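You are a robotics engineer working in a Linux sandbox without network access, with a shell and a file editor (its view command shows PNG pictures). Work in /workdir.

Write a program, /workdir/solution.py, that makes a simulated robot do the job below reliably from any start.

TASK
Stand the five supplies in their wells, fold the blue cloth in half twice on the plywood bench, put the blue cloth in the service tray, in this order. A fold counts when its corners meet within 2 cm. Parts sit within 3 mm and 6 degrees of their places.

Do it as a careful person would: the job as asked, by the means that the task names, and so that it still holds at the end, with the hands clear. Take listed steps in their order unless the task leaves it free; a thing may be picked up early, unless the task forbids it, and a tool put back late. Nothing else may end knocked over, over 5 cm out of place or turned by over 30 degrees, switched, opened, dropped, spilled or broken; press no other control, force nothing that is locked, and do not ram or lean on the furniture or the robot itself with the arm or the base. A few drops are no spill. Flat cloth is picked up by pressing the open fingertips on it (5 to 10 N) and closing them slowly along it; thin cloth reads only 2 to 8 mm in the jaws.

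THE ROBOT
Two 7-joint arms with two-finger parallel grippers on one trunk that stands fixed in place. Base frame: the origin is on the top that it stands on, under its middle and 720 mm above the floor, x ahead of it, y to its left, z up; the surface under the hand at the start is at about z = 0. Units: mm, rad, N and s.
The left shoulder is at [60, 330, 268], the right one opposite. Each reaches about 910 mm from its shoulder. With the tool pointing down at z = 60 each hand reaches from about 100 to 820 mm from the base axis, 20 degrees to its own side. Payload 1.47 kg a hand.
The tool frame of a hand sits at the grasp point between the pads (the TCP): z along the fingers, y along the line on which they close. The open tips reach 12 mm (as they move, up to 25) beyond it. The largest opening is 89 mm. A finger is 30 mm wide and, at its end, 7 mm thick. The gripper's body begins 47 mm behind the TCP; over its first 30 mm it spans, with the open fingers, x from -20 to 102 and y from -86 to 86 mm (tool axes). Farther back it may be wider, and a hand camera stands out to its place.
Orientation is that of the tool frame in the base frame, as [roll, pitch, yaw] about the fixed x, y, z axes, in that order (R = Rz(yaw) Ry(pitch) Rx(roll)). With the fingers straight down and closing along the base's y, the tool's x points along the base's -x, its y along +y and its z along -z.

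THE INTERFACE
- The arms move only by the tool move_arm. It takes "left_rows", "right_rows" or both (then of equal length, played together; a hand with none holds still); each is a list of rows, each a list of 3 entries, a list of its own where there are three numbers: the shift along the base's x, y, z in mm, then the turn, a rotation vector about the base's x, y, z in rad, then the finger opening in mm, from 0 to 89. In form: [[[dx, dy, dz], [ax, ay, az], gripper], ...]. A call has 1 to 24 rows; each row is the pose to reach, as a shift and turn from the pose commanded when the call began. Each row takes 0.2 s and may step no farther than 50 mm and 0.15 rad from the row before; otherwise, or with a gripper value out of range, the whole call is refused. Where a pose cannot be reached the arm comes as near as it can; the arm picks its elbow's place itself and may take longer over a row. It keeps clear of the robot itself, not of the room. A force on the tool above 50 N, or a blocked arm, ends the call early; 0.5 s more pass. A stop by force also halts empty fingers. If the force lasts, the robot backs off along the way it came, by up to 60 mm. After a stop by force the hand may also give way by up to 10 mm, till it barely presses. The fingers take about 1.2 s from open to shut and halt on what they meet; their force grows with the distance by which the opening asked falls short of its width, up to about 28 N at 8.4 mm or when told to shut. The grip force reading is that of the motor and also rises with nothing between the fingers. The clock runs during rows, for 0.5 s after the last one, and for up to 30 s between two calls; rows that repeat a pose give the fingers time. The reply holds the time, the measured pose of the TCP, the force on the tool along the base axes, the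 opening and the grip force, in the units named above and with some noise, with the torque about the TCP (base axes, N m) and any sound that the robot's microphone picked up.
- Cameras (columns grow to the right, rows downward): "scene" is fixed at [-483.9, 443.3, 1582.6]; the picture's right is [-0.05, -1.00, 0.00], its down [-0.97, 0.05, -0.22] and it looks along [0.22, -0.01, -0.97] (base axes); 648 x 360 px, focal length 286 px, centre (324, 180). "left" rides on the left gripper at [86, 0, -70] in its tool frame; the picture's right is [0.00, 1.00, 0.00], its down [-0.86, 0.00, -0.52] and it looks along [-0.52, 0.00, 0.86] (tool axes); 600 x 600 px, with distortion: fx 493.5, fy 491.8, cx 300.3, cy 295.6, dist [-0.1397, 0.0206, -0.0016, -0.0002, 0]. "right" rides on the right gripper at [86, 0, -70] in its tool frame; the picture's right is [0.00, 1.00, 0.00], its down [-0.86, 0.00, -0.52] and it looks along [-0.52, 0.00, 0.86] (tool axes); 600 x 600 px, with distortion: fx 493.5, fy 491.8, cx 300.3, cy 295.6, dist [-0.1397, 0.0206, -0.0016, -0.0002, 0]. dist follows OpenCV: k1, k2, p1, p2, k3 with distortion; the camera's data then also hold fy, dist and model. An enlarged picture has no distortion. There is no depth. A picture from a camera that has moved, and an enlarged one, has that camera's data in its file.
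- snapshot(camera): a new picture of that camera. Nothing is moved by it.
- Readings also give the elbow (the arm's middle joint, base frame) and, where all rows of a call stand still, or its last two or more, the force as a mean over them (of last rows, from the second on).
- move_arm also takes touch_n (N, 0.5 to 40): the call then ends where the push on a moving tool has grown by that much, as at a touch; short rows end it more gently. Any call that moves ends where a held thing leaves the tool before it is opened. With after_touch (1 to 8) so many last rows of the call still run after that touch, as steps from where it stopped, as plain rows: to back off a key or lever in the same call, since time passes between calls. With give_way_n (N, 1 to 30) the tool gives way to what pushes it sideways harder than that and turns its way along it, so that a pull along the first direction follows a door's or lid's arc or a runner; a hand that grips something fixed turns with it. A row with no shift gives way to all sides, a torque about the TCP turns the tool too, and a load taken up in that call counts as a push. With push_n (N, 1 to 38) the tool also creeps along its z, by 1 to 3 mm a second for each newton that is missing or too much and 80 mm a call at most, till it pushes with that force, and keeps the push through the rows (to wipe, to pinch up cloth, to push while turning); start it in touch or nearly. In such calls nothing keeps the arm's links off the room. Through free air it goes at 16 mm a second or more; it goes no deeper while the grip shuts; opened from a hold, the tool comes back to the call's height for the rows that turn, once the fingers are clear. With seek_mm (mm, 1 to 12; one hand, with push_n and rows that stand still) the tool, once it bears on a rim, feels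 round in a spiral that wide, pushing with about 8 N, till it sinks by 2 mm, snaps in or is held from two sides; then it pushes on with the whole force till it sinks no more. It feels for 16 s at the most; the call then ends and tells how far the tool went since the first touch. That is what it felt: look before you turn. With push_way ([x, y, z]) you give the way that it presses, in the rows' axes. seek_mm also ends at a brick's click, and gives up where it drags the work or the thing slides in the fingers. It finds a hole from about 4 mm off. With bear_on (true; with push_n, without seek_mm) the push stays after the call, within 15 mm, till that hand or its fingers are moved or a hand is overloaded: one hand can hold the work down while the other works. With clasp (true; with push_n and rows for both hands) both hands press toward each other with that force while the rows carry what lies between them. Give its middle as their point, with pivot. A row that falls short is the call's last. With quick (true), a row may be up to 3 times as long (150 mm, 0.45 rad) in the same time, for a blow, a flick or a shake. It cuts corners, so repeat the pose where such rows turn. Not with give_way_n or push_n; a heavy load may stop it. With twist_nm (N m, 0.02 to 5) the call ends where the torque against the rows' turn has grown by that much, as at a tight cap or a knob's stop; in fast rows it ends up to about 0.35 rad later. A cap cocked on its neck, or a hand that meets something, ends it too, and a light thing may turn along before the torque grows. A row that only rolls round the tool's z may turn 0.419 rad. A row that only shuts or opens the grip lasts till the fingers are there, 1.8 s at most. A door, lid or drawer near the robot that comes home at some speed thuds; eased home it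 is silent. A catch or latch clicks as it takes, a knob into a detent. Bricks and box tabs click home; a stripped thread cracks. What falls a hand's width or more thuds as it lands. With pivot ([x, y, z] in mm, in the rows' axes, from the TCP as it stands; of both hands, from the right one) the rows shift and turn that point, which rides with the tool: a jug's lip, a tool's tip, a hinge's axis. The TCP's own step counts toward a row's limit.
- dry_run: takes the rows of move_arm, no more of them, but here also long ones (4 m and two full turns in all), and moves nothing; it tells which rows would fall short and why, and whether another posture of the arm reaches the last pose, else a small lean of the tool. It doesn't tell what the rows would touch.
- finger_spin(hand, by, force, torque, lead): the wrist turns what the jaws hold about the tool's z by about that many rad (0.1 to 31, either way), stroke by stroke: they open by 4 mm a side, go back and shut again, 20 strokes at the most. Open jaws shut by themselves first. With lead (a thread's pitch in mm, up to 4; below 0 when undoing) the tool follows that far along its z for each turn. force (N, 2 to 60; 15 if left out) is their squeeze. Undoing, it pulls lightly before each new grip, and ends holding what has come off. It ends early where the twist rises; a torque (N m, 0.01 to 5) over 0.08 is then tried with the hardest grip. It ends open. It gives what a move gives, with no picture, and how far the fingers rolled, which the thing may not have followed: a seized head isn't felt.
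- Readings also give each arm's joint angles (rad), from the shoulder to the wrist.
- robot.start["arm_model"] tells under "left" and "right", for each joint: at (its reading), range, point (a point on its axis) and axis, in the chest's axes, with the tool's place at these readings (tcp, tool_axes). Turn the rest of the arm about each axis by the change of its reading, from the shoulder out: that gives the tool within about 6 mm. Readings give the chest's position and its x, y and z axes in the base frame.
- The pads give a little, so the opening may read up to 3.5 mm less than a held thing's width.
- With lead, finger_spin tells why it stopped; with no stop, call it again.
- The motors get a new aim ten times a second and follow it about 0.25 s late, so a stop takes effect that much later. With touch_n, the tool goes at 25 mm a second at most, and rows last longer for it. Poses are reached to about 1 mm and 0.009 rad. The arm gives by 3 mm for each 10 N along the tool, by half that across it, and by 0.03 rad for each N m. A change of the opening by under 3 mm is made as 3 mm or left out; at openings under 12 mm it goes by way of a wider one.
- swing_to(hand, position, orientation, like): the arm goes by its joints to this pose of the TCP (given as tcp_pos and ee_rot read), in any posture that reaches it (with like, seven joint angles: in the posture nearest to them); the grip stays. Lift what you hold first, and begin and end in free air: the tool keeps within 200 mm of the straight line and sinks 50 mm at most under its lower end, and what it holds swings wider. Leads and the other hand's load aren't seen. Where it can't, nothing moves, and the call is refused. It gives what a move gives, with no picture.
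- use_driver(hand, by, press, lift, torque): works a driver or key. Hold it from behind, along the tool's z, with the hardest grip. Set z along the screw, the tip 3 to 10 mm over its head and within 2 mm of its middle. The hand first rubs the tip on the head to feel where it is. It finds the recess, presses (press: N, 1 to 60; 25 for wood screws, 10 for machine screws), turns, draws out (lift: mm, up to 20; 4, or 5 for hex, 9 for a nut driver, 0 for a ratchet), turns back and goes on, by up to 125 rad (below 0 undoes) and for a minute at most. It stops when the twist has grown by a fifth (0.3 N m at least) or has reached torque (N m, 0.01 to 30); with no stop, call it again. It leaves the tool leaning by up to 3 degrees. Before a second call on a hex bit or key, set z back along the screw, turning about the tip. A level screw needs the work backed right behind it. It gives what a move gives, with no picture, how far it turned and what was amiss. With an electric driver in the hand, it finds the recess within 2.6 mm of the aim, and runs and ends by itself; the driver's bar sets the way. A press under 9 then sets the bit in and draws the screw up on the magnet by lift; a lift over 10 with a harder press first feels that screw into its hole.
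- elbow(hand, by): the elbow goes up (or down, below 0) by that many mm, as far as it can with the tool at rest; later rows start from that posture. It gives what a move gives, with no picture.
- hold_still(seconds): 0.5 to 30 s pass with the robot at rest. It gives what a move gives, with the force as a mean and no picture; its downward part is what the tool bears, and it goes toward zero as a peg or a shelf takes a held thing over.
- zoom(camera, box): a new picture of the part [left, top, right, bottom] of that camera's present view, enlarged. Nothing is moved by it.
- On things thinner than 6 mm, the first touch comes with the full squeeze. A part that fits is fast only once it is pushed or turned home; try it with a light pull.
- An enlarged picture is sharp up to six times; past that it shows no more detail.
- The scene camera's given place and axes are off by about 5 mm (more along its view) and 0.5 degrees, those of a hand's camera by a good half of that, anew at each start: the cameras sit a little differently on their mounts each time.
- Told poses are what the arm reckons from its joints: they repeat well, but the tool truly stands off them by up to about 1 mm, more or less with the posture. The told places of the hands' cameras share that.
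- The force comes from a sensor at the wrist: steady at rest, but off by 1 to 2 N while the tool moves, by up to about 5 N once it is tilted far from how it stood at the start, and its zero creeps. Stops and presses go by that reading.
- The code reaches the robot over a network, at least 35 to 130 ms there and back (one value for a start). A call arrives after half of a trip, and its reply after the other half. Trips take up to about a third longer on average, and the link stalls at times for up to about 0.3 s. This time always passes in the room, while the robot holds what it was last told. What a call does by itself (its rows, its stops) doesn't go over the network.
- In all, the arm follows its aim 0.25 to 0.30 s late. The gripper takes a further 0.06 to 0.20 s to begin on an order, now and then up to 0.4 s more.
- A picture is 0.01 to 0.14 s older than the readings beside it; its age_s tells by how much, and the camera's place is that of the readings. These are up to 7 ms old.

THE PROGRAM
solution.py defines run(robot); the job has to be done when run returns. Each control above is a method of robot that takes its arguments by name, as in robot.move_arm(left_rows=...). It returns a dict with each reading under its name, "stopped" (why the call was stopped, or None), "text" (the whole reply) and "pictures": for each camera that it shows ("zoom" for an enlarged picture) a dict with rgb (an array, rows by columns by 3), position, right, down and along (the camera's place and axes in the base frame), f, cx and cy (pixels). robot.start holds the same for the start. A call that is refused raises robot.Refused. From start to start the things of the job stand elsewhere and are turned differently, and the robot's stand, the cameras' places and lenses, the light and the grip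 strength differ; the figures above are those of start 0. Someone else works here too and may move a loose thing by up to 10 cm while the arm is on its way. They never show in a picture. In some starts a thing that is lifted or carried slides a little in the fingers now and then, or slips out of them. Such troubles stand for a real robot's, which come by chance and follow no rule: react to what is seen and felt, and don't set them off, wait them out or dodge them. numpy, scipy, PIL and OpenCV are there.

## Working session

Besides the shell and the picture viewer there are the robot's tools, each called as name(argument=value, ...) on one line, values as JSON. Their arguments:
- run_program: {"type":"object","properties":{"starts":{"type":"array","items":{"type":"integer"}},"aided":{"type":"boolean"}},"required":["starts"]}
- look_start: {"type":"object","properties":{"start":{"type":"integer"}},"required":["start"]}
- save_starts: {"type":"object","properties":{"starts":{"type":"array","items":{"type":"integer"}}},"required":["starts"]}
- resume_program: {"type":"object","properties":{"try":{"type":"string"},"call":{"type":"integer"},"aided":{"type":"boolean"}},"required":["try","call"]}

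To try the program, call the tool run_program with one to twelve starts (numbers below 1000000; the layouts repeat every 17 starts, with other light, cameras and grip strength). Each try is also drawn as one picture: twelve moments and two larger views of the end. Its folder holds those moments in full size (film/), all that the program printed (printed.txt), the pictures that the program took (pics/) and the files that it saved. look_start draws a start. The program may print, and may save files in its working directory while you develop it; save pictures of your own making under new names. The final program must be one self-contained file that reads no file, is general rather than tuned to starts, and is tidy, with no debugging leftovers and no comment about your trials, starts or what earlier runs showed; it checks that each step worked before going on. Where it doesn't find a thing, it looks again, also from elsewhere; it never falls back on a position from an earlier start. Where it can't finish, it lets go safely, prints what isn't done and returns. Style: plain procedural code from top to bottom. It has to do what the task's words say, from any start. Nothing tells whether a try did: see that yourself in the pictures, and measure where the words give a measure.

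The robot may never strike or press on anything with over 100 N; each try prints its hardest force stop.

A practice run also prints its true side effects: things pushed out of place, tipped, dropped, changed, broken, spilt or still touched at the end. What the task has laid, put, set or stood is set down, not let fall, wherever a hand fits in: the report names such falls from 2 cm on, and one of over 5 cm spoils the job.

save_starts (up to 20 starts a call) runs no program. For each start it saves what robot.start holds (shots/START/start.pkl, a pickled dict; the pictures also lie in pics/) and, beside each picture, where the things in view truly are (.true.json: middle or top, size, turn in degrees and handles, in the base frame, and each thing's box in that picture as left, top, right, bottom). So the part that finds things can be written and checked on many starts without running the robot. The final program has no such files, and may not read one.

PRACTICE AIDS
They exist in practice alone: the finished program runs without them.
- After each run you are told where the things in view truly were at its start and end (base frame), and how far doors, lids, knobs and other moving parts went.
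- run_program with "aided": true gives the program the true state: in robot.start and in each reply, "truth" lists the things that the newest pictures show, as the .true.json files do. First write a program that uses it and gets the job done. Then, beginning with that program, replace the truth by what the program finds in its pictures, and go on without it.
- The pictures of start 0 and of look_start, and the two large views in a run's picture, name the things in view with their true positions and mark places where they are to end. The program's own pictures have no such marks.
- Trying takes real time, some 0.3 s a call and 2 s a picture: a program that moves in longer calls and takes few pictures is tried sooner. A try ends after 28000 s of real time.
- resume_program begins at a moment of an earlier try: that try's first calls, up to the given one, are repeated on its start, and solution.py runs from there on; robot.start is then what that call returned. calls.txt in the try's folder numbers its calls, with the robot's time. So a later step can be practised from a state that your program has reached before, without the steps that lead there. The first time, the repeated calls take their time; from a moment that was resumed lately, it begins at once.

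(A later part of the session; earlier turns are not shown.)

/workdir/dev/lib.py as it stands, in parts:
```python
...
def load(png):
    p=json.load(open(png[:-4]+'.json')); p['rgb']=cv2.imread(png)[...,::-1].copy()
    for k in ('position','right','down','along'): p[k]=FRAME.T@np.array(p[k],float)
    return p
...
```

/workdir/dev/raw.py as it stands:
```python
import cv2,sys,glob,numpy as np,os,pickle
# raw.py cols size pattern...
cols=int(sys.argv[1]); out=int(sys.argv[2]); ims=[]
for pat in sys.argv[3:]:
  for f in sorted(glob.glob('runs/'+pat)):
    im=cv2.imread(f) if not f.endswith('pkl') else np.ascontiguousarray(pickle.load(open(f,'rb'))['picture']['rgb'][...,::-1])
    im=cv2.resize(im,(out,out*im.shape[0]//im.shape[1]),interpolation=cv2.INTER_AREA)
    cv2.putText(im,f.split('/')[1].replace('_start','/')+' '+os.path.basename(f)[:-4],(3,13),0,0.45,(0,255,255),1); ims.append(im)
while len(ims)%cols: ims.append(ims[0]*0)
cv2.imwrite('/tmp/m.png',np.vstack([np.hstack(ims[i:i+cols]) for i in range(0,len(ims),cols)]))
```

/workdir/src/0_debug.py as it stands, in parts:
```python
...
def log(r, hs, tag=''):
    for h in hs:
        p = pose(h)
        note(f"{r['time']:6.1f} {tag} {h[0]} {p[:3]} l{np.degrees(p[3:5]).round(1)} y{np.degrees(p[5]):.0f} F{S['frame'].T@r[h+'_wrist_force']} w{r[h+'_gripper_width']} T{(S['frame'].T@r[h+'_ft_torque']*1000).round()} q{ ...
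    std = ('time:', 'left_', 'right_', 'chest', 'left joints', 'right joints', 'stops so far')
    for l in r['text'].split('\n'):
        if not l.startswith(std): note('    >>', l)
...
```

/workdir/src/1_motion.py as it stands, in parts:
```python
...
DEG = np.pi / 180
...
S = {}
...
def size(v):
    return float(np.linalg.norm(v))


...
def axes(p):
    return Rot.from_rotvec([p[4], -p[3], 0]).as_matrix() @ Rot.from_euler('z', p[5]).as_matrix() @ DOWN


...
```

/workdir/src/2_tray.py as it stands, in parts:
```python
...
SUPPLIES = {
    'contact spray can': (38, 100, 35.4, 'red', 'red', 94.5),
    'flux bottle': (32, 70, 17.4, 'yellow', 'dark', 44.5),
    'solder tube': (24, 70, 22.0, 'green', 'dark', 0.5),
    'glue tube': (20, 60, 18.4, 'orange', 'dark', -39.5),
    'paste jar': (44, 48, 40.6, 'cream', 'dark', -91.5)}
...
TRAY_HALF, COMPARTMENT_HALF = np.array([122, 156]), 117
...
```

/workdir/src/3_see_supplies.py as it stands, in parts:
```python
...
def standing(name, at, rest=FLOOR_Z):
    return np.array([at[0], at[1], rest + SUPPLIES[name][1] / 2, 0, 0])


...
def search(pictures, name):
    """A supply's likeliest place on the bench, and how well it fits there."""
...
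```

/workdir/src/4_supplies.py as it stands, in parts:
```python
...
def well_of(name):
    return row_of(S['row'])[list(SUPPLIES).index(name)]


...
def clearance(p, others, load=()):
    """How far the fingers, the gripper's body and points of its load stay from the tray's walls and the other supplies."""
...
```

resume_program(try="108_start90", call=135, aided=true)

```text
start 90: the program ran to its end; ended at 334 s after 23 calls; force stops 0; side effects: none; picture: runs/113_start90/film.png
truly, at the start (base frame, mm): contact spray can middle [87.0, -57.0, 19.0], turned 140.0 degrees; flux bottle middle [132.0, 176.0, 47.0], turned 153.0 degrees; paste jar middle [249.0, 142.0, 36.0], turned -78.0 degrees; blue cloth middle [589.0, -484.0, 22.0], its own corners [[658.0, -576.0, 10.0], [662.0, -492.0, 1.0], [576.0, -359.0, 2.0], [535.0, -576.0, 1.0]], 23% lying open; plywood bench top [99.0, -184.0, 0.0], turned 135.0 degrees; service tray top [335.0, -117.0, 4.0], turned 135.0 degrees; service tray middle [311.0, -141.0, 15.0], turned 135.0 degrees; supplies mat middle [183.0, 85.0, 6.0], turned 141.0 degrees
truly, at the end (base frame, mm): contact spray can middle [87.0, -57.0, 19.0], turned 140.0 degrees; flux bottle middle [132.0, 176.0, 47.0], turned 153.0 degrees; solder tube middle [138.0, 104.0, 47.0], turned 10.0 degrees; glue tube middle [192.0, 38.0, 42.0], turned -47.0 degrees; paste jar middle [249.0, 142.0, 36.0], turned -78.0 degrees; blue cloth middle [582.0, -233.0, 4.0], its own corners [[689.0, -238.0, 1.0], [691.0, -230.0, 6.0], [695.0, -230.0, 2.0], [692.0, -229.0, 1.0]], 26% lying open; plywood bench top [99.0, -184.0, 0.0], turned 135.0 degrees; service tray top [335.0, -117.0, 4.0], turned 135.0 degrees; service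 tray middle [311.0, -141.0, 15.0], turned 135.0 degrees; supplies mat middle [183.0, 85.0, 6.0], turned 141.0 degrees
```

```bash
cd /workdir; for r in runs/11[123]_*; do echo $r; grep -E "variant|CLOTH|note crimp" $r/log.txt | cut -c1-170; done; python3 dev/raw.py 6 300 '11[123]_start90/K0[2-9]*.pkl'
```

```text
runs/111_start90
variant 0 {'steps': [('rev', 0, 16, 8, 0, 2), ('rev', 0, 28, 10, 0, 2)]}
   CLOTH rawsquare 303 [[655, 317, 1], [641, 315, 31], [653, 327, 2], [651, 325, 1]] [33, 34, 3, 9, 9, 33] 0.25 31.0
   CLOTH down 311 [[656, 320, 0], [653, 327, 3], [655, 329, 2], [652, 327, 1]] [8, 3, 4, 8, 9, 2] 0.25 15.0
   note crimp 0.0
   CLOTH shut 311 [[656, 320, 0], [653, 327, 3], [655, 329, 2], [652, 327, 1]] [8, 3, 4, 8, 9, 2] 0.25 15.0
   CLOTH after 314 [[655, 317, 1], [651, 325, 18], [654, 327, 2], [651, 326, 1]] [19, 16, 3, 9, 10, 17] 0.25 18.0
   CLOTH down 320 [[657, 320, 1], [653, 327, 13], [656, 331, 3], [653, 328, 1]] [14, 11, 4, 9, 11, 12] 0.26 15.0
   note crimp 0.0
   CLOTH shut 320 [[657, 320, 1], [653, 327, 13], [656, 331, 3], [653, 328, 1]] [14, 11, 4, 9, 11, 12] 0.26 15.0
   CLOTH after 322 [[657, 319, 1], [653, 325, 19], [655, 329, 2], [652, 327, 1]] [19, 18, 4, 9, 10, 18] 0.26 19.0
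runs/112_start90
variant 1 {'steps': [('diag', 24, 26, 6, 0, 3), ('rev', 0, 16, 8, 0, 2)]}
   CLOTH rawsquare 303 [[655, 317, 1], [641, 315, 31], [653, 327, 2], [651, 325, 1]] [33, 34, 3, 9, 9, 33] 0.25 31.0
   CLOTH down 312 [[656, 320, 1], [654, 327, 5], [655, 329, 3], [652, 328, 1]] [9, 3, 4, 9, 9, 5] 0.25 15.0
   note crimp 0.0
   CLOTH shut 320 [[655, 324, 1], [655, 331, 4], [655, 332, 2], [653, 330, 1]] [8, 2, 3, 6, 8, 4] 0.24 18.0
   CLOTH after 325 [[655, 320, 1], [653, 329, 15], [654, 330, 2], [651, 329, 1]] [17, 13, 3, 9, 10, 14] 0.26 15.0
   CLOTH down 333 [[657, 323, 0], [655, 331, 7], [655, 333, 2], [652, 331, 1]] [11, 5, 4, 9, 10, 7] 0.27 15.0
   note crimp 0.0
   CLOTH shut 333 [[657, 323, 0], [655, 331, 7], [655, 333, 2], [652, 331, 1]] [11, 5, 4, 9, 10, 7] 0.27 15.0
   CLOTH after 336 [[656, 322, 1], [653, 330, 17], [654, 332, 2], [651, 330, 1]] [18, 15, 3, 9, 9, 16] 0.26 17.0
runs/113_start90
variant 2 {'steps': [('rev', 26, 32, 6, 0, 2), ('rev', 0, 16, 8, 0, 2)]}
   CLOTH rawsquare 303 [[655, 317, 1], [641, 315, 31], [653, 327, 2], [651, 325, 1]] [33, 34, 3, 9, 9, 33] 0.25 31.0
   CLOTH down 312 [[656, 318, 0], [653, 327, 5], [654, 329, 2], [651, 326, 1]] [10, 4, 4, 9, 11, 5] 0.25 15.0
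   note crimp 2.5
   CLOTH shut 320 [[650, 312, 1], [646, 320, 4], [648, 321, 2], [645, 320, 1]] [9, 3, 3, 9, 9, 3] 0.25 18.0
   CLOTH after 324 [[655, 317, 1], [651, 325, 7], [653, 328, 2], [651, 325, 1]] [11, 6, 4, 9, 11, 6] 0.26 15.0
   CLOTH down 332 [[657, 320, 0], [653, 327, 3], [655, 330, 2], [652, 328, 1]] [9, 4, 4, 9, 10, 2] 0.27 15.0
   note crimp 0.0
   CLOTH shut 332 [[657, 320, 0], [653, 327, 3], [655, 330, 2], [652, 328, 1]] [9, 4, 4, 9, 10, 2] 0.27 15.0
   CLOTH after 334 [[655, 319, 1], [651, 326, 6], [654, 329, 2], [651, 327, 1]] [10, 6, 3, 9, 10, 5] 0.26 15.0
```

View /tmp/m.png

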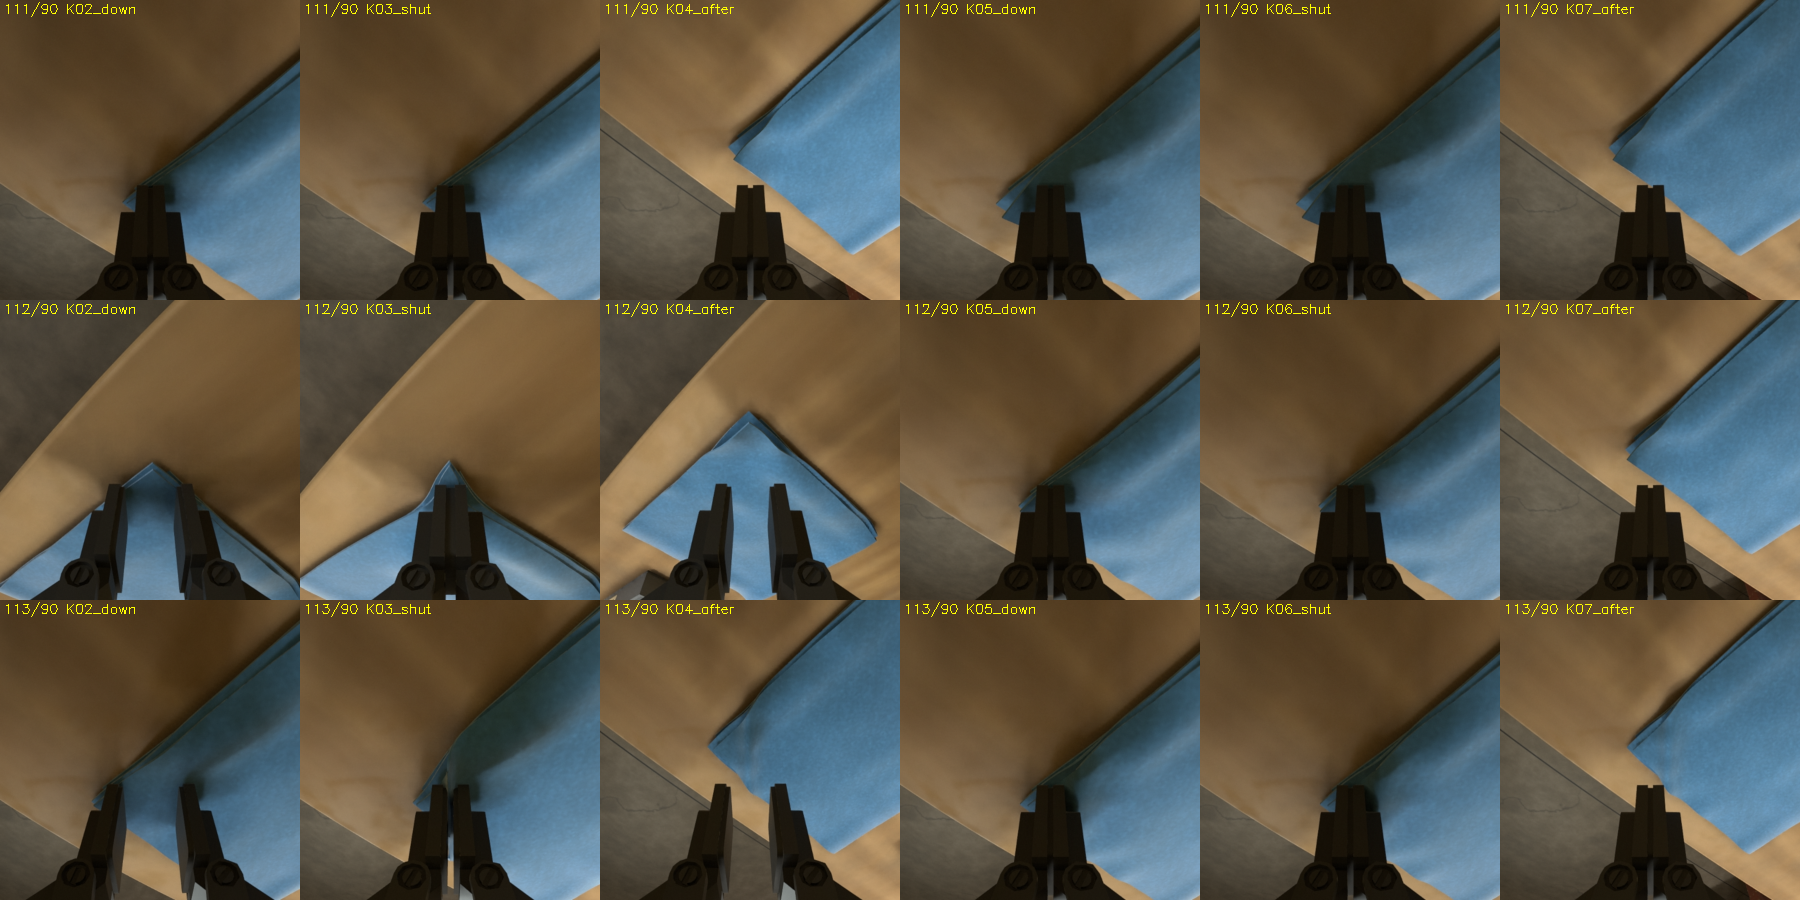

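```bash
cd /workdir; cat dev/ridge.py; python3 dev/ridge.py 'runs/108_*' 2>&1 | head -40; grep -h -B1 -A3 "clear poses" runs/108_start9[145]/log.txt | cut -c1-140 | head -70
```

```text
import sys,re,glob,pickle,json,os
exec(open('/workdir/src/1_motion.py').read()); exec(open('/workdir/src/2_tray.py').read()); exec(open('/workdir/src/5_see_cloth.py').read())
for run in sorted(glob.glob('runs/'+sys.argv[1])):
    L=open(run+'/log.txt').read().split('\n'); ks=sorted(glob.glob(run+'/K*.pkl')); trails=[k for k in ks if 'trail' in k]; ti=-1; out=''
    for i,l in enumerate(L):
        if 'CLOTH trail' in l: ti+=1
        if 'note pinched left' in l and ti>=0:
            m=re.search(r' l \[(.*?)\] l\[(.*?)\] y(\d+)',L[i-1]) or re.search(r' l \[(.*?)\] l\[(.*?)\] y(\d+)',L[i-2])
            d=pickle.load(open(trails[ti],'rb')); low=np.round([d['tray'][0]+124,-400]); o=cloth_outline(top_view(d['picture'],low,(low[0]+640,500),2.),low)
            tip=min(tips_of(o),key=lambda t:t[0]@way(-80*DEG)+100*t[2])
            out+=f'\n  {run[5:]:12s} in {heading(tip[1])/DEG:4.0f} ridge {int(m[3])-180:4d} diff {int(m[3])-180-heading(tip[1])/DEG:4.0f} lean {size(np.array(m[2].split(),float)):2.0f} w {l.split()[-1]} '
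        m=re.search(r'note span (\d+)',l)
        if m: out+=' s'+m[1]
        if m and 'last' in dir(): pass
        m=re.search(r'note spread\? (\d+) \S+ (\S+) .* (\d+) (\d+)$',l)
        if m and 'CLOTH wide' in L[i-1]+L[i-2]: out+=f' <{m[1]} {m[2]} g{m[3]},{m[4]}>'
    print(out.strip('\n'))
   note spread? 169 0.14 0.22 0.42 -0.19 0.05 23 43
   note clear poses 10
  25.5 swing r [861.5 -24.9 134.3] l[0.  0.1] y150 F[-0.3 -0.3  0.2] w88.8 T[ 49. -35.  10.] q[-0.5, 0.6, -0.0, 1.6, 0.0, 1.0, 0.8]
  26.8  r [862.5 -25.1 134.8] l[0.  0.1] y149 F[-0.4  0.1  0.3] w36.1 T[ -7. -49.  10.] q[-0.5, 0.6, -0.0, 1.6, 0.0, 1.0, 0.8]
  28.4  r [862.3 -25.1  31.8] l[-0.3 -0.2] y150 F[-0.4  0.2  0.6] w36.1 T[-28. -42.  10.] q[-0.5, 0.7, -0.0, 1.6, 0.0, 0.8, 0.8]
--
   note elbow [ 344.5 -163.3  556.2] 0
   note clear poses 5
  62.1 swing l [562.7 297.  138.2] l[19.6 37. ] y242 F[-1.1  1.4  0.7] w88.8 T[-240. -113. -190.] q[1.2, 1.0, -0.6, 1.0, -0.3, 0.9, 1.4]
  63.4  l [562.4 297.1 138.7] l[19.6 37.1] y242 F[-0.7  1.3  0.6] w36.3 T[-212.  -71. -140.] q[1.2, 1.0, -0.6, 1.0, -0.3, 0.9, 1.4]
  65.1  l [561.6 296.6  35. ] l[19.6 37.1] y242 F[-0.6  1.3  0.5] w36.3 T[-219.  -49. -140.] q[1.2, 1.2, -0.5, 1.0, -0.3, 0.8, 1.5]
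--
   note spread? 362 0.1 0.47 0.27 -0.36 -0.32 16 116
   note clear poses 10
  96.0 swing r [661.7 104.2 133.9] l[-0.  0.] y70 F[-0.3 -0.1  0.4] w88.3 T[  7. -35.  10.] q[0.6, 0.2, -0.8, 2.1, 0.2, 0.9, 2.4]
  97.3  r [662.6 105.2 134.8] l[-0.  0.] y70 F[-0.1  0.4  0.3] w35.6 T[-42. -14.  10.] q[0.6, 0.2, -0.8, 2.1, 0.2, 0.9, 2.4]
  98.8  r [662.1 104.4  31.7] l[-0.  0.] y70 F[-0.1  0.5  0.4] w35.6 T[-78. -21.  10.] q[0.5, 0.5, -0.7, 2.2, 0.5, 0.6, 2.2]
--
   note spread? 291 0.11 0.67 0.99 0.0 -0.02 3 2
   note clear poses 10
 176.1 swing r [815.9 236.1 134.7] l[0.1 0. ] y275 F[-0.6  0.6  0.7] w88.8 T[-85. -85.  10.] q[-0.1, 0.9, 0.0, 1.0, -0.0, 1.3, -1.0]
 176.9  r [815.5 236.4 134.4] l[0. 0.] y275 F[-0.3  0.4  0.4] w48.3 T[-64. -49.   0.] q[-0.1, 0.9, 0.0, 1.0, -0.0, 1.3, -1.0]
 178.5  r [816.9 236.2  32.1] l[0. 0.] y275 F[0.1 0.3 0.5] w20.0 T[-57.  14.  10.] q[-0.1, 1.0, 0.0, 1.1, -0.0, 1.1, -1.0]
--
 188.9  r [817.4 236.3 138.8] l[-0.2  0.2] y275 F[-0.3 -0.   0.4] w32.0 T[  7. -35.  10.] q[-0.1, 0.9, 0.0, 0.9, -0.0, 1.3, -1.0]
   note clear poses 10
 191.6 swing r [771.  273.2 134.6] l[ 0. -0.] y185 F[-0.4  0.4  0.1] w32.0 T[-57. -57.  10.] q[-0.0, 0.8, -0.0, 1.1, 0.0, 1.2, 0.7]
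 192.9  r [771.2 273.1 134.6] l[ 0. -0.] y186 F[-0.7  0.4  0.1] w20.0 T[ -64. -106.   10.] q[-0.0, 0.8, -0.0, 1.1, 0.0, 1.2, 0.6]
 194.4  r [771.  273.4  31.4] l[-0.1 -0.2] y185 F[-0.4  0.2  0.7] w20.0 T[-35. -49.  10.] q[-0.0, 1.0, -0.0, 1.2, 0.0, 1.0, 0.7]
--
 208.3  r [771.5 273.2 139.2] l[-0.   0.1] y185 F[-0.6  0.4  0.5] w31.5 T[-78. -78.  10.] q[-0.0, 0.8, -0.0, 1.1, 0.0, 1.2, 0.6]
   note clear poses 10
 210.1 swing r [813.2 278.5 135. ] l[2.4 3.1] y231 F[-0.7 -0.   0.1] w31.5 T[  0. -99. -10.] q[-0.1, 1.0, 0.0, 0.9, -0.0, 1.2, -0.2]
 211.4  r [813.6 278.7 136.4] l[2.5 3.1] y230 F[-0.7  0.1  0.4] w19.6 T[-28. -85.   0.] q[-0.1, 1.0, 0.0, 0.9, -0.0, 1.2, -0.2]
 212.9  r [813.5 279.   32.6] l[2.7 3.3] y231 F[-0.3  0.3  0.7] w19.6 T[-42. -42.   0.] q[-0.1, 1.1, 0.0, 1.0, -0.0, 1.0, -0.2]
--
 227.6  r [813.5 277.9 137.6] l[2.6 2.9] y230 F[-0.4  0.4 -0.9] w32.0 T[-57. -57.   0.] q[-0.1, 1.0, 0.0, 0.9, -0.0, 1.2, -0.2]
   note clear poses 10
 229.4 swing r [819.3 197.8 134.1] l[-0.1 -0. ] y275 F[-0.3  0.6  0.2] w32.0 T[-92. -35.  10.] q[-0.2, 0.8, 0.0, 1.2, -0.0, 1.2, -1.0]
 230.7  r [820.3 198.6 135.3] l[-0.1 -0. ] y275 F[-0.5  0.4  0.1] w23.9 T[-57. -71.   0.] q[-0.2, 0.8, 0.0, 1.1, -0.0, 1.2, -1.0]
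 232.3  r [819.7 198.8  30.8] l[-0.1 -0. ] y275 F[-0.2  0.4  0.3] w23.9 T[-42. -28.  10.] q[-0.2, 0.9, 0.0, 1.2, -0.0, 1.0, -1.0]
--
 247.2  r [819.8 199.  139.1] l[0.3 0.3] y275 F[-0.4  0.4  0.6] w32.4 T[-49. -49.   0.] q[-0.2, 0.8, 0.0, 1.2, -0.0, 1.2, -1.0]
   note clear poses 10
 249.9 swing r [733.  269.4 134.5] l[0.1 0.2] y185 F[-0.4  0.6  0.4] w32.4 T[-99. -42.   0.] q[0.0, 0.7, -0.0, 1.3, 0.0, 1.1, 0.7]
 251.2  r [733.5 269.6 134.2] l[-0.4 -0.1] y186 F[-0.6  0.4  0.1] w17.7 T[-57. -99.   0.] q[0.0, 0.7, -0.0, 1.3, 0.0, 1.1, 0.7]
 252.8  r [733.6 270.   31.4] l[ 0.2 -0.2] y185 F[-0.2  0.5  0.4] w17.7 T[-71. -28.  10.] q[0.0, 0.8, -0.0, 1.4, 0.0, 0.9, 0.7]
--
   note spread? 290 0.11 0.66 0.99 -0.02 -0.05 3 0
   note clear poses 10
 273.0 swing r [867.7  91.9 134.4] l[-0.2 -0.1] y145 F[-0.8  0.4  0.3] w88.8 T[ -57. -113.   10.] q[-0.3, 0.7, -0.0, 1.2, 0.0, 1.2, 1.1]
 274.3  r [867.3  92.6 134.8] l[0.1 0.1] y145 F[-0.5  0.5  0.2] w36.3 T[-71. -71.  10.] q[-0.3, 0.7, -0.0, 1.3, 0.0, 1.1, 1.1]
 276.1  r [867.1  92.9  30.5] l[0.1 0.1] y145 F[-0.1  0.4  0.2] w36.3 T[-64. -21.  10.] q[-0.3, 0.9, -0.0, 1.3, 0.0, 0.9, 1.0]
--
   note elbow [ 343.6 -161.3  556. ] 2
   note clear poses 7
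 309.4 swing l [616.2 314.1 139.2] l[28.2 10.3] y20 F[0.1 0.2 1. ] w88.3 T[-57.  71. -30.] q[0.7, 1.0, 0.1, 0.9, -0.3, 0.7, -2.6]
 310.7  l [616.  314.7 138. ] l[28.1 10.5] y20 F[0.4 0.1 1.1] w36.1 T[-64. 120. -20.] q[0.7, 1.0, 0.1, 0.9, -0.3, 0.7, -2.6]
 312.5  l [615.4 314.6  35.6] l[28.1 10.5] y20 F[ 0.2 -0.1  0.8] w36.1 T[-14.  71. -10.] q[0.7, 1.2, 0.0, 0.9, -0.4, 0.6, -2.6]
--
 327.2  l [614.5 314.2 141.6] l[28.1 10.1] y21 F[-0.1  0.1  0.9] w32.0 T[-35.  49. -10.] q[0.7, 1.0, 0.1, 0.9, -0.4, 0.7, -2.6]
   note clear poses 7
 328.8 swing l [614.7 305.8 138.9] l[28. 10.] y20 F[-0.1  0.1  1.1] w32.0 T[-35.  78. -20.] q[0.7, 1.0, 0.1, 0.9, -0.4, 0.7, -2.6]
 330.1  l [615.5 306.6 138.9] l[28. 10.] y20 F[ 0.1 -0.1  1.2] w36.1 T[-14.  99. -10.] q[0.7, 1.0, 0.1, 0.9, -0.4, 0.7, -2.6]
 331.9  l [614.5 306.8  35.4] l[28.5 10.2] y20 F[ 0.4 -0.1  0.8] w36.1 T[-21. 106.   0.] q[0.7, 1.2, 0.1, 0.9, -0.4, 0.5, -2.5]
--
   note spread? 362 0.26 0.48 0.21 -0.34 -0.17 17 130
   note clear poses 10
 365.7 swing r [707.5 122.8 134.6] l[-0.2  0.1] y82 F[-0.3  0.6  0. ] w88.8 T[-78. -21.   0.] q[0.3, 0.4, -0.5, 1.9, 0.2, 0.9, 2.2]
 367.0  r [707.5 123.1 134.8] l[ 0.2 -0.4] y82 F[-0.4  0.4  0.1] w36.1 T[-42. -57.  10.] q[0.3, 0.4, -0.6, 1.9, 0.2, 0.9, 2.2]
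```

```bash
cd /workdir; python3 dev/ridge.py '10[5-8]_*' 2>&1 | cut -c1-150
```

```text
  107_start67  in  -82 ridge  -82 diff    0 lean  0 w 2.4  s366 <420 0.42 g18,6> s263 <331 0.92 g23,2>
  107_start68  in -110 ridge -143 diff  -33 lean 34 w 2.9  s338 <386 0.47 g12,3> s276 <329 0.88 g3,1>
  107_start69  in  -83 ridge  -57 diff   26 lean 34 w 2.3  s397 <326 0.46 g6,205> s275 <292 0.82 g4,2>
  107_start70  in -111 ridge -144 diff  -33 lean 34 w 2.0  s327 <378 0.47 g13,5> s264 <334 0.89 g11,1>
  107_start71  in  -87 ridge  -42 diff   45 lean 39 w 2.1  s359 <425 0.44 g15,3>
  107_start71  in  -90 ridge -116 diff  -26 lean 32 w 2.3  s379 <415 0.4 g5,1> s295
  107_start72  in  -86 ridge  -74 diff   12 lean 22 w 3.1  s355 <336 0.43 g24,208> s259 <334 0.86 g1,2>
  107_start73  in  -89 ridge -100 diff  -11 lean 10 w 2.9  s365 <322 0.43 g7,136> s268 <334 0.87 g0,0>
  107_start74  in  -81 ridge  -70 diff   11 lean 16 w 3.6  s371 <323 0.44 g13,196> s271 <334 0.89 g0,0>
  107_start75  in  -77 ridge  -77 diff   -0 lean  0 w 2.8  s384 <419 0.5 g12,4> s250 <314 0.78 g12,4>
  107_start76  in -108 ridge -130 diff  -22 lean 26 w 3.1  s355 <406 0.39 g8,5> s252 <335 0.89 g1,3>
  107_start77  in  -86 ridge  -42 diff   44 lean 32 w 2.8  s356 <328 0.45 g10,207>
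  107_start77  in  -65 ridge  -43 diff   22 lean 30 w 8.5  s340 <309 0.42 g9,158> s250 <317 0.71 g47,12> s259
  107_start83  in  -83 ridge  -95 diff  -12 lean  6 w 3.1  s372 <352 0.41 g15,120> s261 <329 0.81 g16,1>
  108_start84  in  -84 ridge  -59 diff   25 lean 14 w 2.3  s350 <412 0.4 g7,3> s255 <333 0.89 g17,2>
  108_start85  in  -74 ridge  -51 diff   23 lean 30 w 2.1  s358 <332 0.46 g8,196> s249 <272 0.44 g181,7> s220
  108_start86  in  -57 ridge  -68 diff  -11 lean  1 w 2.9  s376 <327 0.46 g4,195> s186 <339 0.9 g3,1>
  108_start87  in -105 ridge -113 diff   -8 lean 34 w 2.8  s330 <249 0.46 g36,108> s263 <331 0.87 g22,0>
  108_start88  in  -76 ridge  -38 diff   38 lean 38 w 2.1  s314 <368 0.38 g11,2> s284 <290 0.39 g169,1>
  108_start88  in -122 ridge   47 diff  169 lean 32 w 2.9  s203 <189 0.23 g71,2> s210 <226 0.32 g26,8> s209
  108_start89  in  -98 ridge   52 diff  150 lean 25 w 3.2  s351 <344 0.39 g7,125> s369 <327 0.4 g5,190> s346
  108_start89  in  -77 ridge  -67 diff   10 lean 14 w 1.6 
  108_start89  in  -77 ridge  -67 diff   10 lean 16 w 2.1  s218 <233 0.37 g14,34> s255 <333 0.84 g3,3>
  108_start90  in  -87 ridge  -61 diff   26 lean 28 w 1.9  s354 <413 0.41 g9,1> s248 <332 0.86 g25,1>
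  108_start91  in  -94 ridge   62 diff  156 lean 42 w 2.8  s362 <362 0.47 g16,116> s257 <290 0.74 g3,1>
  108_start91  in  -97 ridge -159 diff  -62 lean 30 w 0.0 
  108_start91  in  -97 ridge -160 diff  -63 lean 30 w 2.1  s365 <362 0.48 g17,130> s266 <335 0.87 g1,5>
  108_start92  in  -83 ridge  -72 diff   11 lean 10 w 2.9  s366 <424 0.39 g5,1> s262 <332 0.9 g10,1>
  108_start93  in  -57 ridge  -57 diff   -0 lean  2 w 2.9  s338 <324 0.42 g19,230>
  108_start93  in -132 ridge   15 diff  147 lean 40 w 3.2  s156 <270 0.29 g65,121> s199 <291 0.29 g60,125> s220
  108_start94  in  -88 ridge   46 diff  134 lean 36 w 2.8  s361 <413 0.44 g3,1> s250 <285 0.78 g1,1>
  108_start94  in  -75 ridge  -65 diff   10 lean 14 w 3.2  s383 <405 0.42 g12,7> s254 <294 0.79 g4,2>
  108_start95  in -127 ridge   44 diff  171 lean 40 w 10.5  s309 <366 0.37 g13,0> s262 <255 0.29 g147,3>
  108_start95  in  -86 ridge  -42 diff   44 lean 18 w 2.8  s375 <315 0.44 g7,203> s262 <293 0.79 g2,0>
```

```bash
cd /workdir; cat > /tmp/cl.py <<'EOF'
import re,glob,pickle
for f in '1_motion 2_tray 3_see_supplies 4_supplies 5_see_cloth 6_cloth'.split(): exec(open(f'/workdir/src/{f}.py').read())
note=lambda *a:None
S['frame']=Rot.from_euler('z',-45*DEG).as_matrix(); S['grip']={'left':36,'right':36}
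for run in sorted(glob.glob('runs/10[5-7]_*')):
    L=open(run+'/log.txt').read().split('\n'); ks=sorted(glob.glob(run+'/K*.pkl'))
    if not ks: continue
    S['tray']=pickle.load(open(ks[-1],'rb'))['tray']; S['row']=np.array([S['tray'][0]+2,S['tray'][1]-122,0])
    for i,l in enumerate(L):
        if 'note pinched left' in l:
            m=[re.search(r' l \[(.*?)\] l\[(.*?)\] y(\d+)',x) for x in L[i-4:i]]; m=[x for x in m if x][-2]
            p=np.array([*map(float,m[1].split()),*(np.array(m[2].split(),float)*DEG),int(m[3])*DEG,36])
            upper = [[x, y, z] for x, y, z in product((-40, 30, 102), (-45, 0, 45), (-47, -77))] + list(product((-45, 45), (-45, 0, 45), (-130, -190)))
            cam=p[:3]+axes(p)@[102,0,-61]
            print(run[5:],S['tray'].round(),p[:3].round(),round(size(p[3:5])/DEG),int(m[3]),round(clearance(p,{n:standing(n,well_of(n)) for n in SUPPLIES},upper)),round(clearance(p,{})),'cam',(cam-[*(S['tray']+TRAY_HALF),0]).round())
EOF
python3 /tmp/cl.py
```

```text
107_start67 [320. 120.] [497. 303.  26.] 0 98 18 18 cam [ 69. -74.  88.]
107_start68 [370. 119.] [608. 325.  30.] 35 37 9 18 cam [ 21. -22.  22.]
107_start69 [270. 120.] [565. 297.  30.] 35 123 18 18 cam [199. -21. 138.]
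107_start70 [320. 120.] [612. 312.  30.] 34 36 18 18 cam [ 74. -34.  23.]
107_start71 [370. 119.] [600. 309.  30.] 40 138 17 17 cam [137.   7. 142.]
107_start71 [370. 119.] [558. 318.  30.] 32 64 -15 17 cam [ 14. -64.  27.]
107_start72 [371. 120.] [524. 286.  30.] 22 106 4 4 cam [ 51. -58. 125.]
107_start73 [320. 120.] [519. 310.  28.] 10 80 18 18 cam [ 57. -76.  70.]
107_start74 [370. 119.] [526. 302.  29.] 16 110 12 12 cam [ 61. -49. 116.]
107_start75 [320. 120.] [497. 319.  26.] 0 103 18 18 cam [ 79. -57.  87.]
107_start76 [371. 120.] [574. 299.  30.] 27 50 -4 10 cam [  6. -68.  39.]
107_start77 [370. 119.] [590. 302.  30.] 32 138 18 18 cam [138. -10. 136.]
107_start77 [370. 119.] [579. 332.  29.] 30 137 18 18 cam [129.  18. 133.]
107_start83 [320. 170.] [510. 362.  28.] 6 85 18 18 cam [ 58. -72.  78.]
```

```bash
cd /workdir; for r in runs/108_*; do grep -m1 "note in tray" $r/log.txt; grep "note misfit\|note sides" $r/log.txt | tr '\n' ';' | sed 's/   note //g; s/\. / /g' | cut -c1-520; echo; done; cat src/3_see_supplies.py | sed -n 120,175p
```

```text
   note in tray [[106.0, 56.0], [-60.0, 87.0], [-91.0, -82.0], [70.0, -114.0]] [169. 172. 164. 173.] [2, 1, 4, 4]
sides rawstrip [335 167 337 165.] [0, 2, 1, 1] 56365;sides strip [335 166 337 164.] [1, 1, 0, 1] 56120;misfit strip 1.5;sides turned [167 338 167 332.] [1, 1, 2, 1] 56126;sides rawsquare [170 172 168 169.] [3, 1, 2, 4] 28918;sides square [169 170 169 170.] [3, 1, 1, 3] 28954;misfit square 2.5;sides ready [169 170 169 171.] [2, 2, 1, 3] 28987;

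   note in tray [[123.0, 28.0], [-39.0, 87.0], [-96.0, -76.0], [58.0, -133.0]] [172. 173. 165. 174.] [3, 2, 2, 9]
sides rawstrip [339 166 336 166.] [5, 3, 2, 1] 56172;sides strip [339 166 337 166.] [6, 2, 2, 0] 56208;misfit strip 6.3;sides turned [166 337 168 338.] [3, 2, 1, 6] 56178;sides rawsquare [170 173 169 170.] [5, 2, 2, 3] 28962;sides square [170 172 168 170.] [4, 2, 2, 3] 28904;misfit square 4.4;sides ready [170 171 169 171.] [6, 1, 3, 3] 28912;

   note in tray [[122.0, 30.0], [-40.0, 87.0], [-96.0, -77.0], [57.0, -131.0]] [172. 174. 163. 174.] [2, 1, 4, 5]
sides rawstrip [337 170 340 170.] [5, 2, 2, 1] 57224;sides strip [340 166 339 169.] [5, 2, 2, 1] 57080;misfit strip 5.3;sides turned [167 340 170 336.] [1, 1, 1, 6] 57070;sides rawsquare [171 174 171 173.] [2, 2, 3, 3] 29556;sides square [171 173 171 173.] [3, 3, 3, 3] 29494;misfit square 5.5;sides ready [170 173 172 174.] [3, 2, 3, 3] 29448;

   note in tray [[114.0, 42.0], [-48.0, 90.0], [-92.0, -76.0], [65.0, -124.0]] [169. 172. 164. 173.] [1, 3, 3, 5]
sides rawstrip [338 165 337 164.] [7, 2, 3, 2] 55960;sides strip [339 165 337 163.] [6, 2, 3, 1] 55900;misfit strip 5.7;sides turned [165 339 166 335.] [1, 2, 1, 7] 55960;sides rawsquare [168 173 170 170.] [2, 2, 2, 5] 28934;sides square [169 171 170 171.] [3, 5, 2, 4] 28842;misfit square 3.2;sides ready [169 171 170 171.] [3, 2, 2, 5] 28878;



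   note in tray [[120.0, 37.0], [-45.0, 90.0], [-94.0, -78.0], [57.0, -124.0]] [173. 175. 158. 173.] [3, 2, 5, 4]
sides rawstrip [333 166 342 166.] [3, 0, 1, 2] 56584;sides strip [338 164 342 167.] [1, 1, 1, 2] 56881;misfit strip 6.0;sides turned [164 341 168 336.] [0, 1, 2, 1] 56632;sides rawsquare [169 175 171 171.] [2, 1, 2, 5] 29376;sides square [170 173 172 171.] [3, 7, 1, 4] 29192;misfit square 5.1;sides ready [169 173 172 172.] [2, 2, 1, 5] 29266;


   note in tray [[110.0, 54.0], [-63.0, 87.0], [-94.0, -82.0], [63.0, -119.0]] [176. 172. 161. 179.] [9, 3, 1, 1]
sides rawstrip [331 163 340 164.] [3, 1, 3, 1] 55402;sides strip [336 165 341 166.] [2, 3, 2, 2] 55901;misfit strip 4.9;sides turned [163 340 165 333.] [2, 1, 9, 1] 55339;sides rawsquare [169 174 166 175.] [5, 1, 2, 1] 29212;sides square [170 172 168 174.] [8, 23, 2, 1] 28562;misfit square 7.8;sides ready [171 173 168 174.] [7, 2, 2, 0] 29256;




        order = np.argsort(-scores.max(1))[:max(3, len(places) * 2 // 3)]
        places, best = tried[order, scores.argmax(1)[order]], scores.max()
    return places[0], best


def search(pictures, name):
    """A supply's likeliest place on the bench, and how well it fits there."""
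    low, high, starts = (-220, -140), S['tray'] + [250, 270], []
    for step, shapes in ((5, [standing(name, (0, 0))]), (8, [lying(name, (0, 0), way(k * np.pi / 8)) for k in range(16)])):
        grid = np.stack(np.meshgrid(np.arange(low[0], high[0], step), np.arange(low[1], high[1], step), 2, 0, 0), -1).reshape(-1, 5)
        grid = grid[np.linalg.norm(grid, axis=1) > MAST_RADIUS]
        scores = np.concatenate([agreement(pictures, name, grid + shape, 0) for shape in shapes])
        places = np.vstack([grid + shape for shape in shapes])[np.argsort(-scores)[:1500]]
        scores = agreement(pictures, name, places, 4)
        for _ in range(4):
            place = places[np.argmax(scores)]
            scores[np.linalg.norm(places[:, :2] - place[:2], axis=1) < 12] = 0
            in_tray = np.all(abs(place[:2] - S['tray']) < TRAY_HALF)
            for rest in [FLOOR_Z] if in_tray else [0, MAT_Z]:
                starts += both_ways(name, place + [0, 0, rest - FLOOR_Z - 2, 0, 0])
    stages = [(3, 3)] * 3 + [(1.5, 2)] * 3 + [(0.7, 1.2)] * 3
    flat, score = refine(pictures, name, starts, stages)
    if score < 0.62:
        tilted, better = refine(pictures, name, [flat] + starts, [(4, 4)] * 3 + stages, True)
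        if better > score + 0.08:
            return tilted, better
    return flat, score


def survey(names, turn):
    """Looks over the bench from four sides, a little differently each turn; gives the places of the named supplies."""
    tray, pictures = S['tray'], []
    for at, target in (((110, 430, 400), (90, 150)), ((230, 160, 500), (90, 160)),
                       ((*(tray + [90, 60]), 380), tray - [110, 0]), ((*(tray + [10, 250]), 380), tray)):
        at = np.add(at, [*way(turn * 2.1) * 40 * min(turn, 1), 0])
        travel('left', camera_pose('left', at, [*target, 0], heading(target - at[:2])))
        pictures.append(with_tones(take_picture('left')))
        keep('survey', picture={k: v for k, v in pictures[-1].items() if k not in ('logs', 'tones', 'clear')}, grey=S['grey'])  #DBG
    places = {}
    for name in names:
        place, score = search(pictures, name)
        note('   found', name, place, round(score, 2), true_place(name))  #DBG
        if score > 0.5 - 0.02 * min(turn, 5):
            places[name] = place
    return places


def look_closely(name, place):
    """A supply's exact place from where the left hand is, or None if it isn't seen near that place."""
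    picture = take_picture('left')
    keep('close', picture=picture, grey=S['grey'], name=name, place=place)  #DBG
    found, score = refine([with_tones(picture)], name, both_ways(name, place), [(2.5, 5)] * 2 + [(1.2, 3)] * 2 + [(0.4, 1.3)] * 3)
    note('   close', name, found, round(score, 2), true_place(name))  #DBG
    return found if score > 0.42 and size(found[:2] - place[:2]) < 7 and size(found[3:] - place[3:]) < 0.4 else None
```

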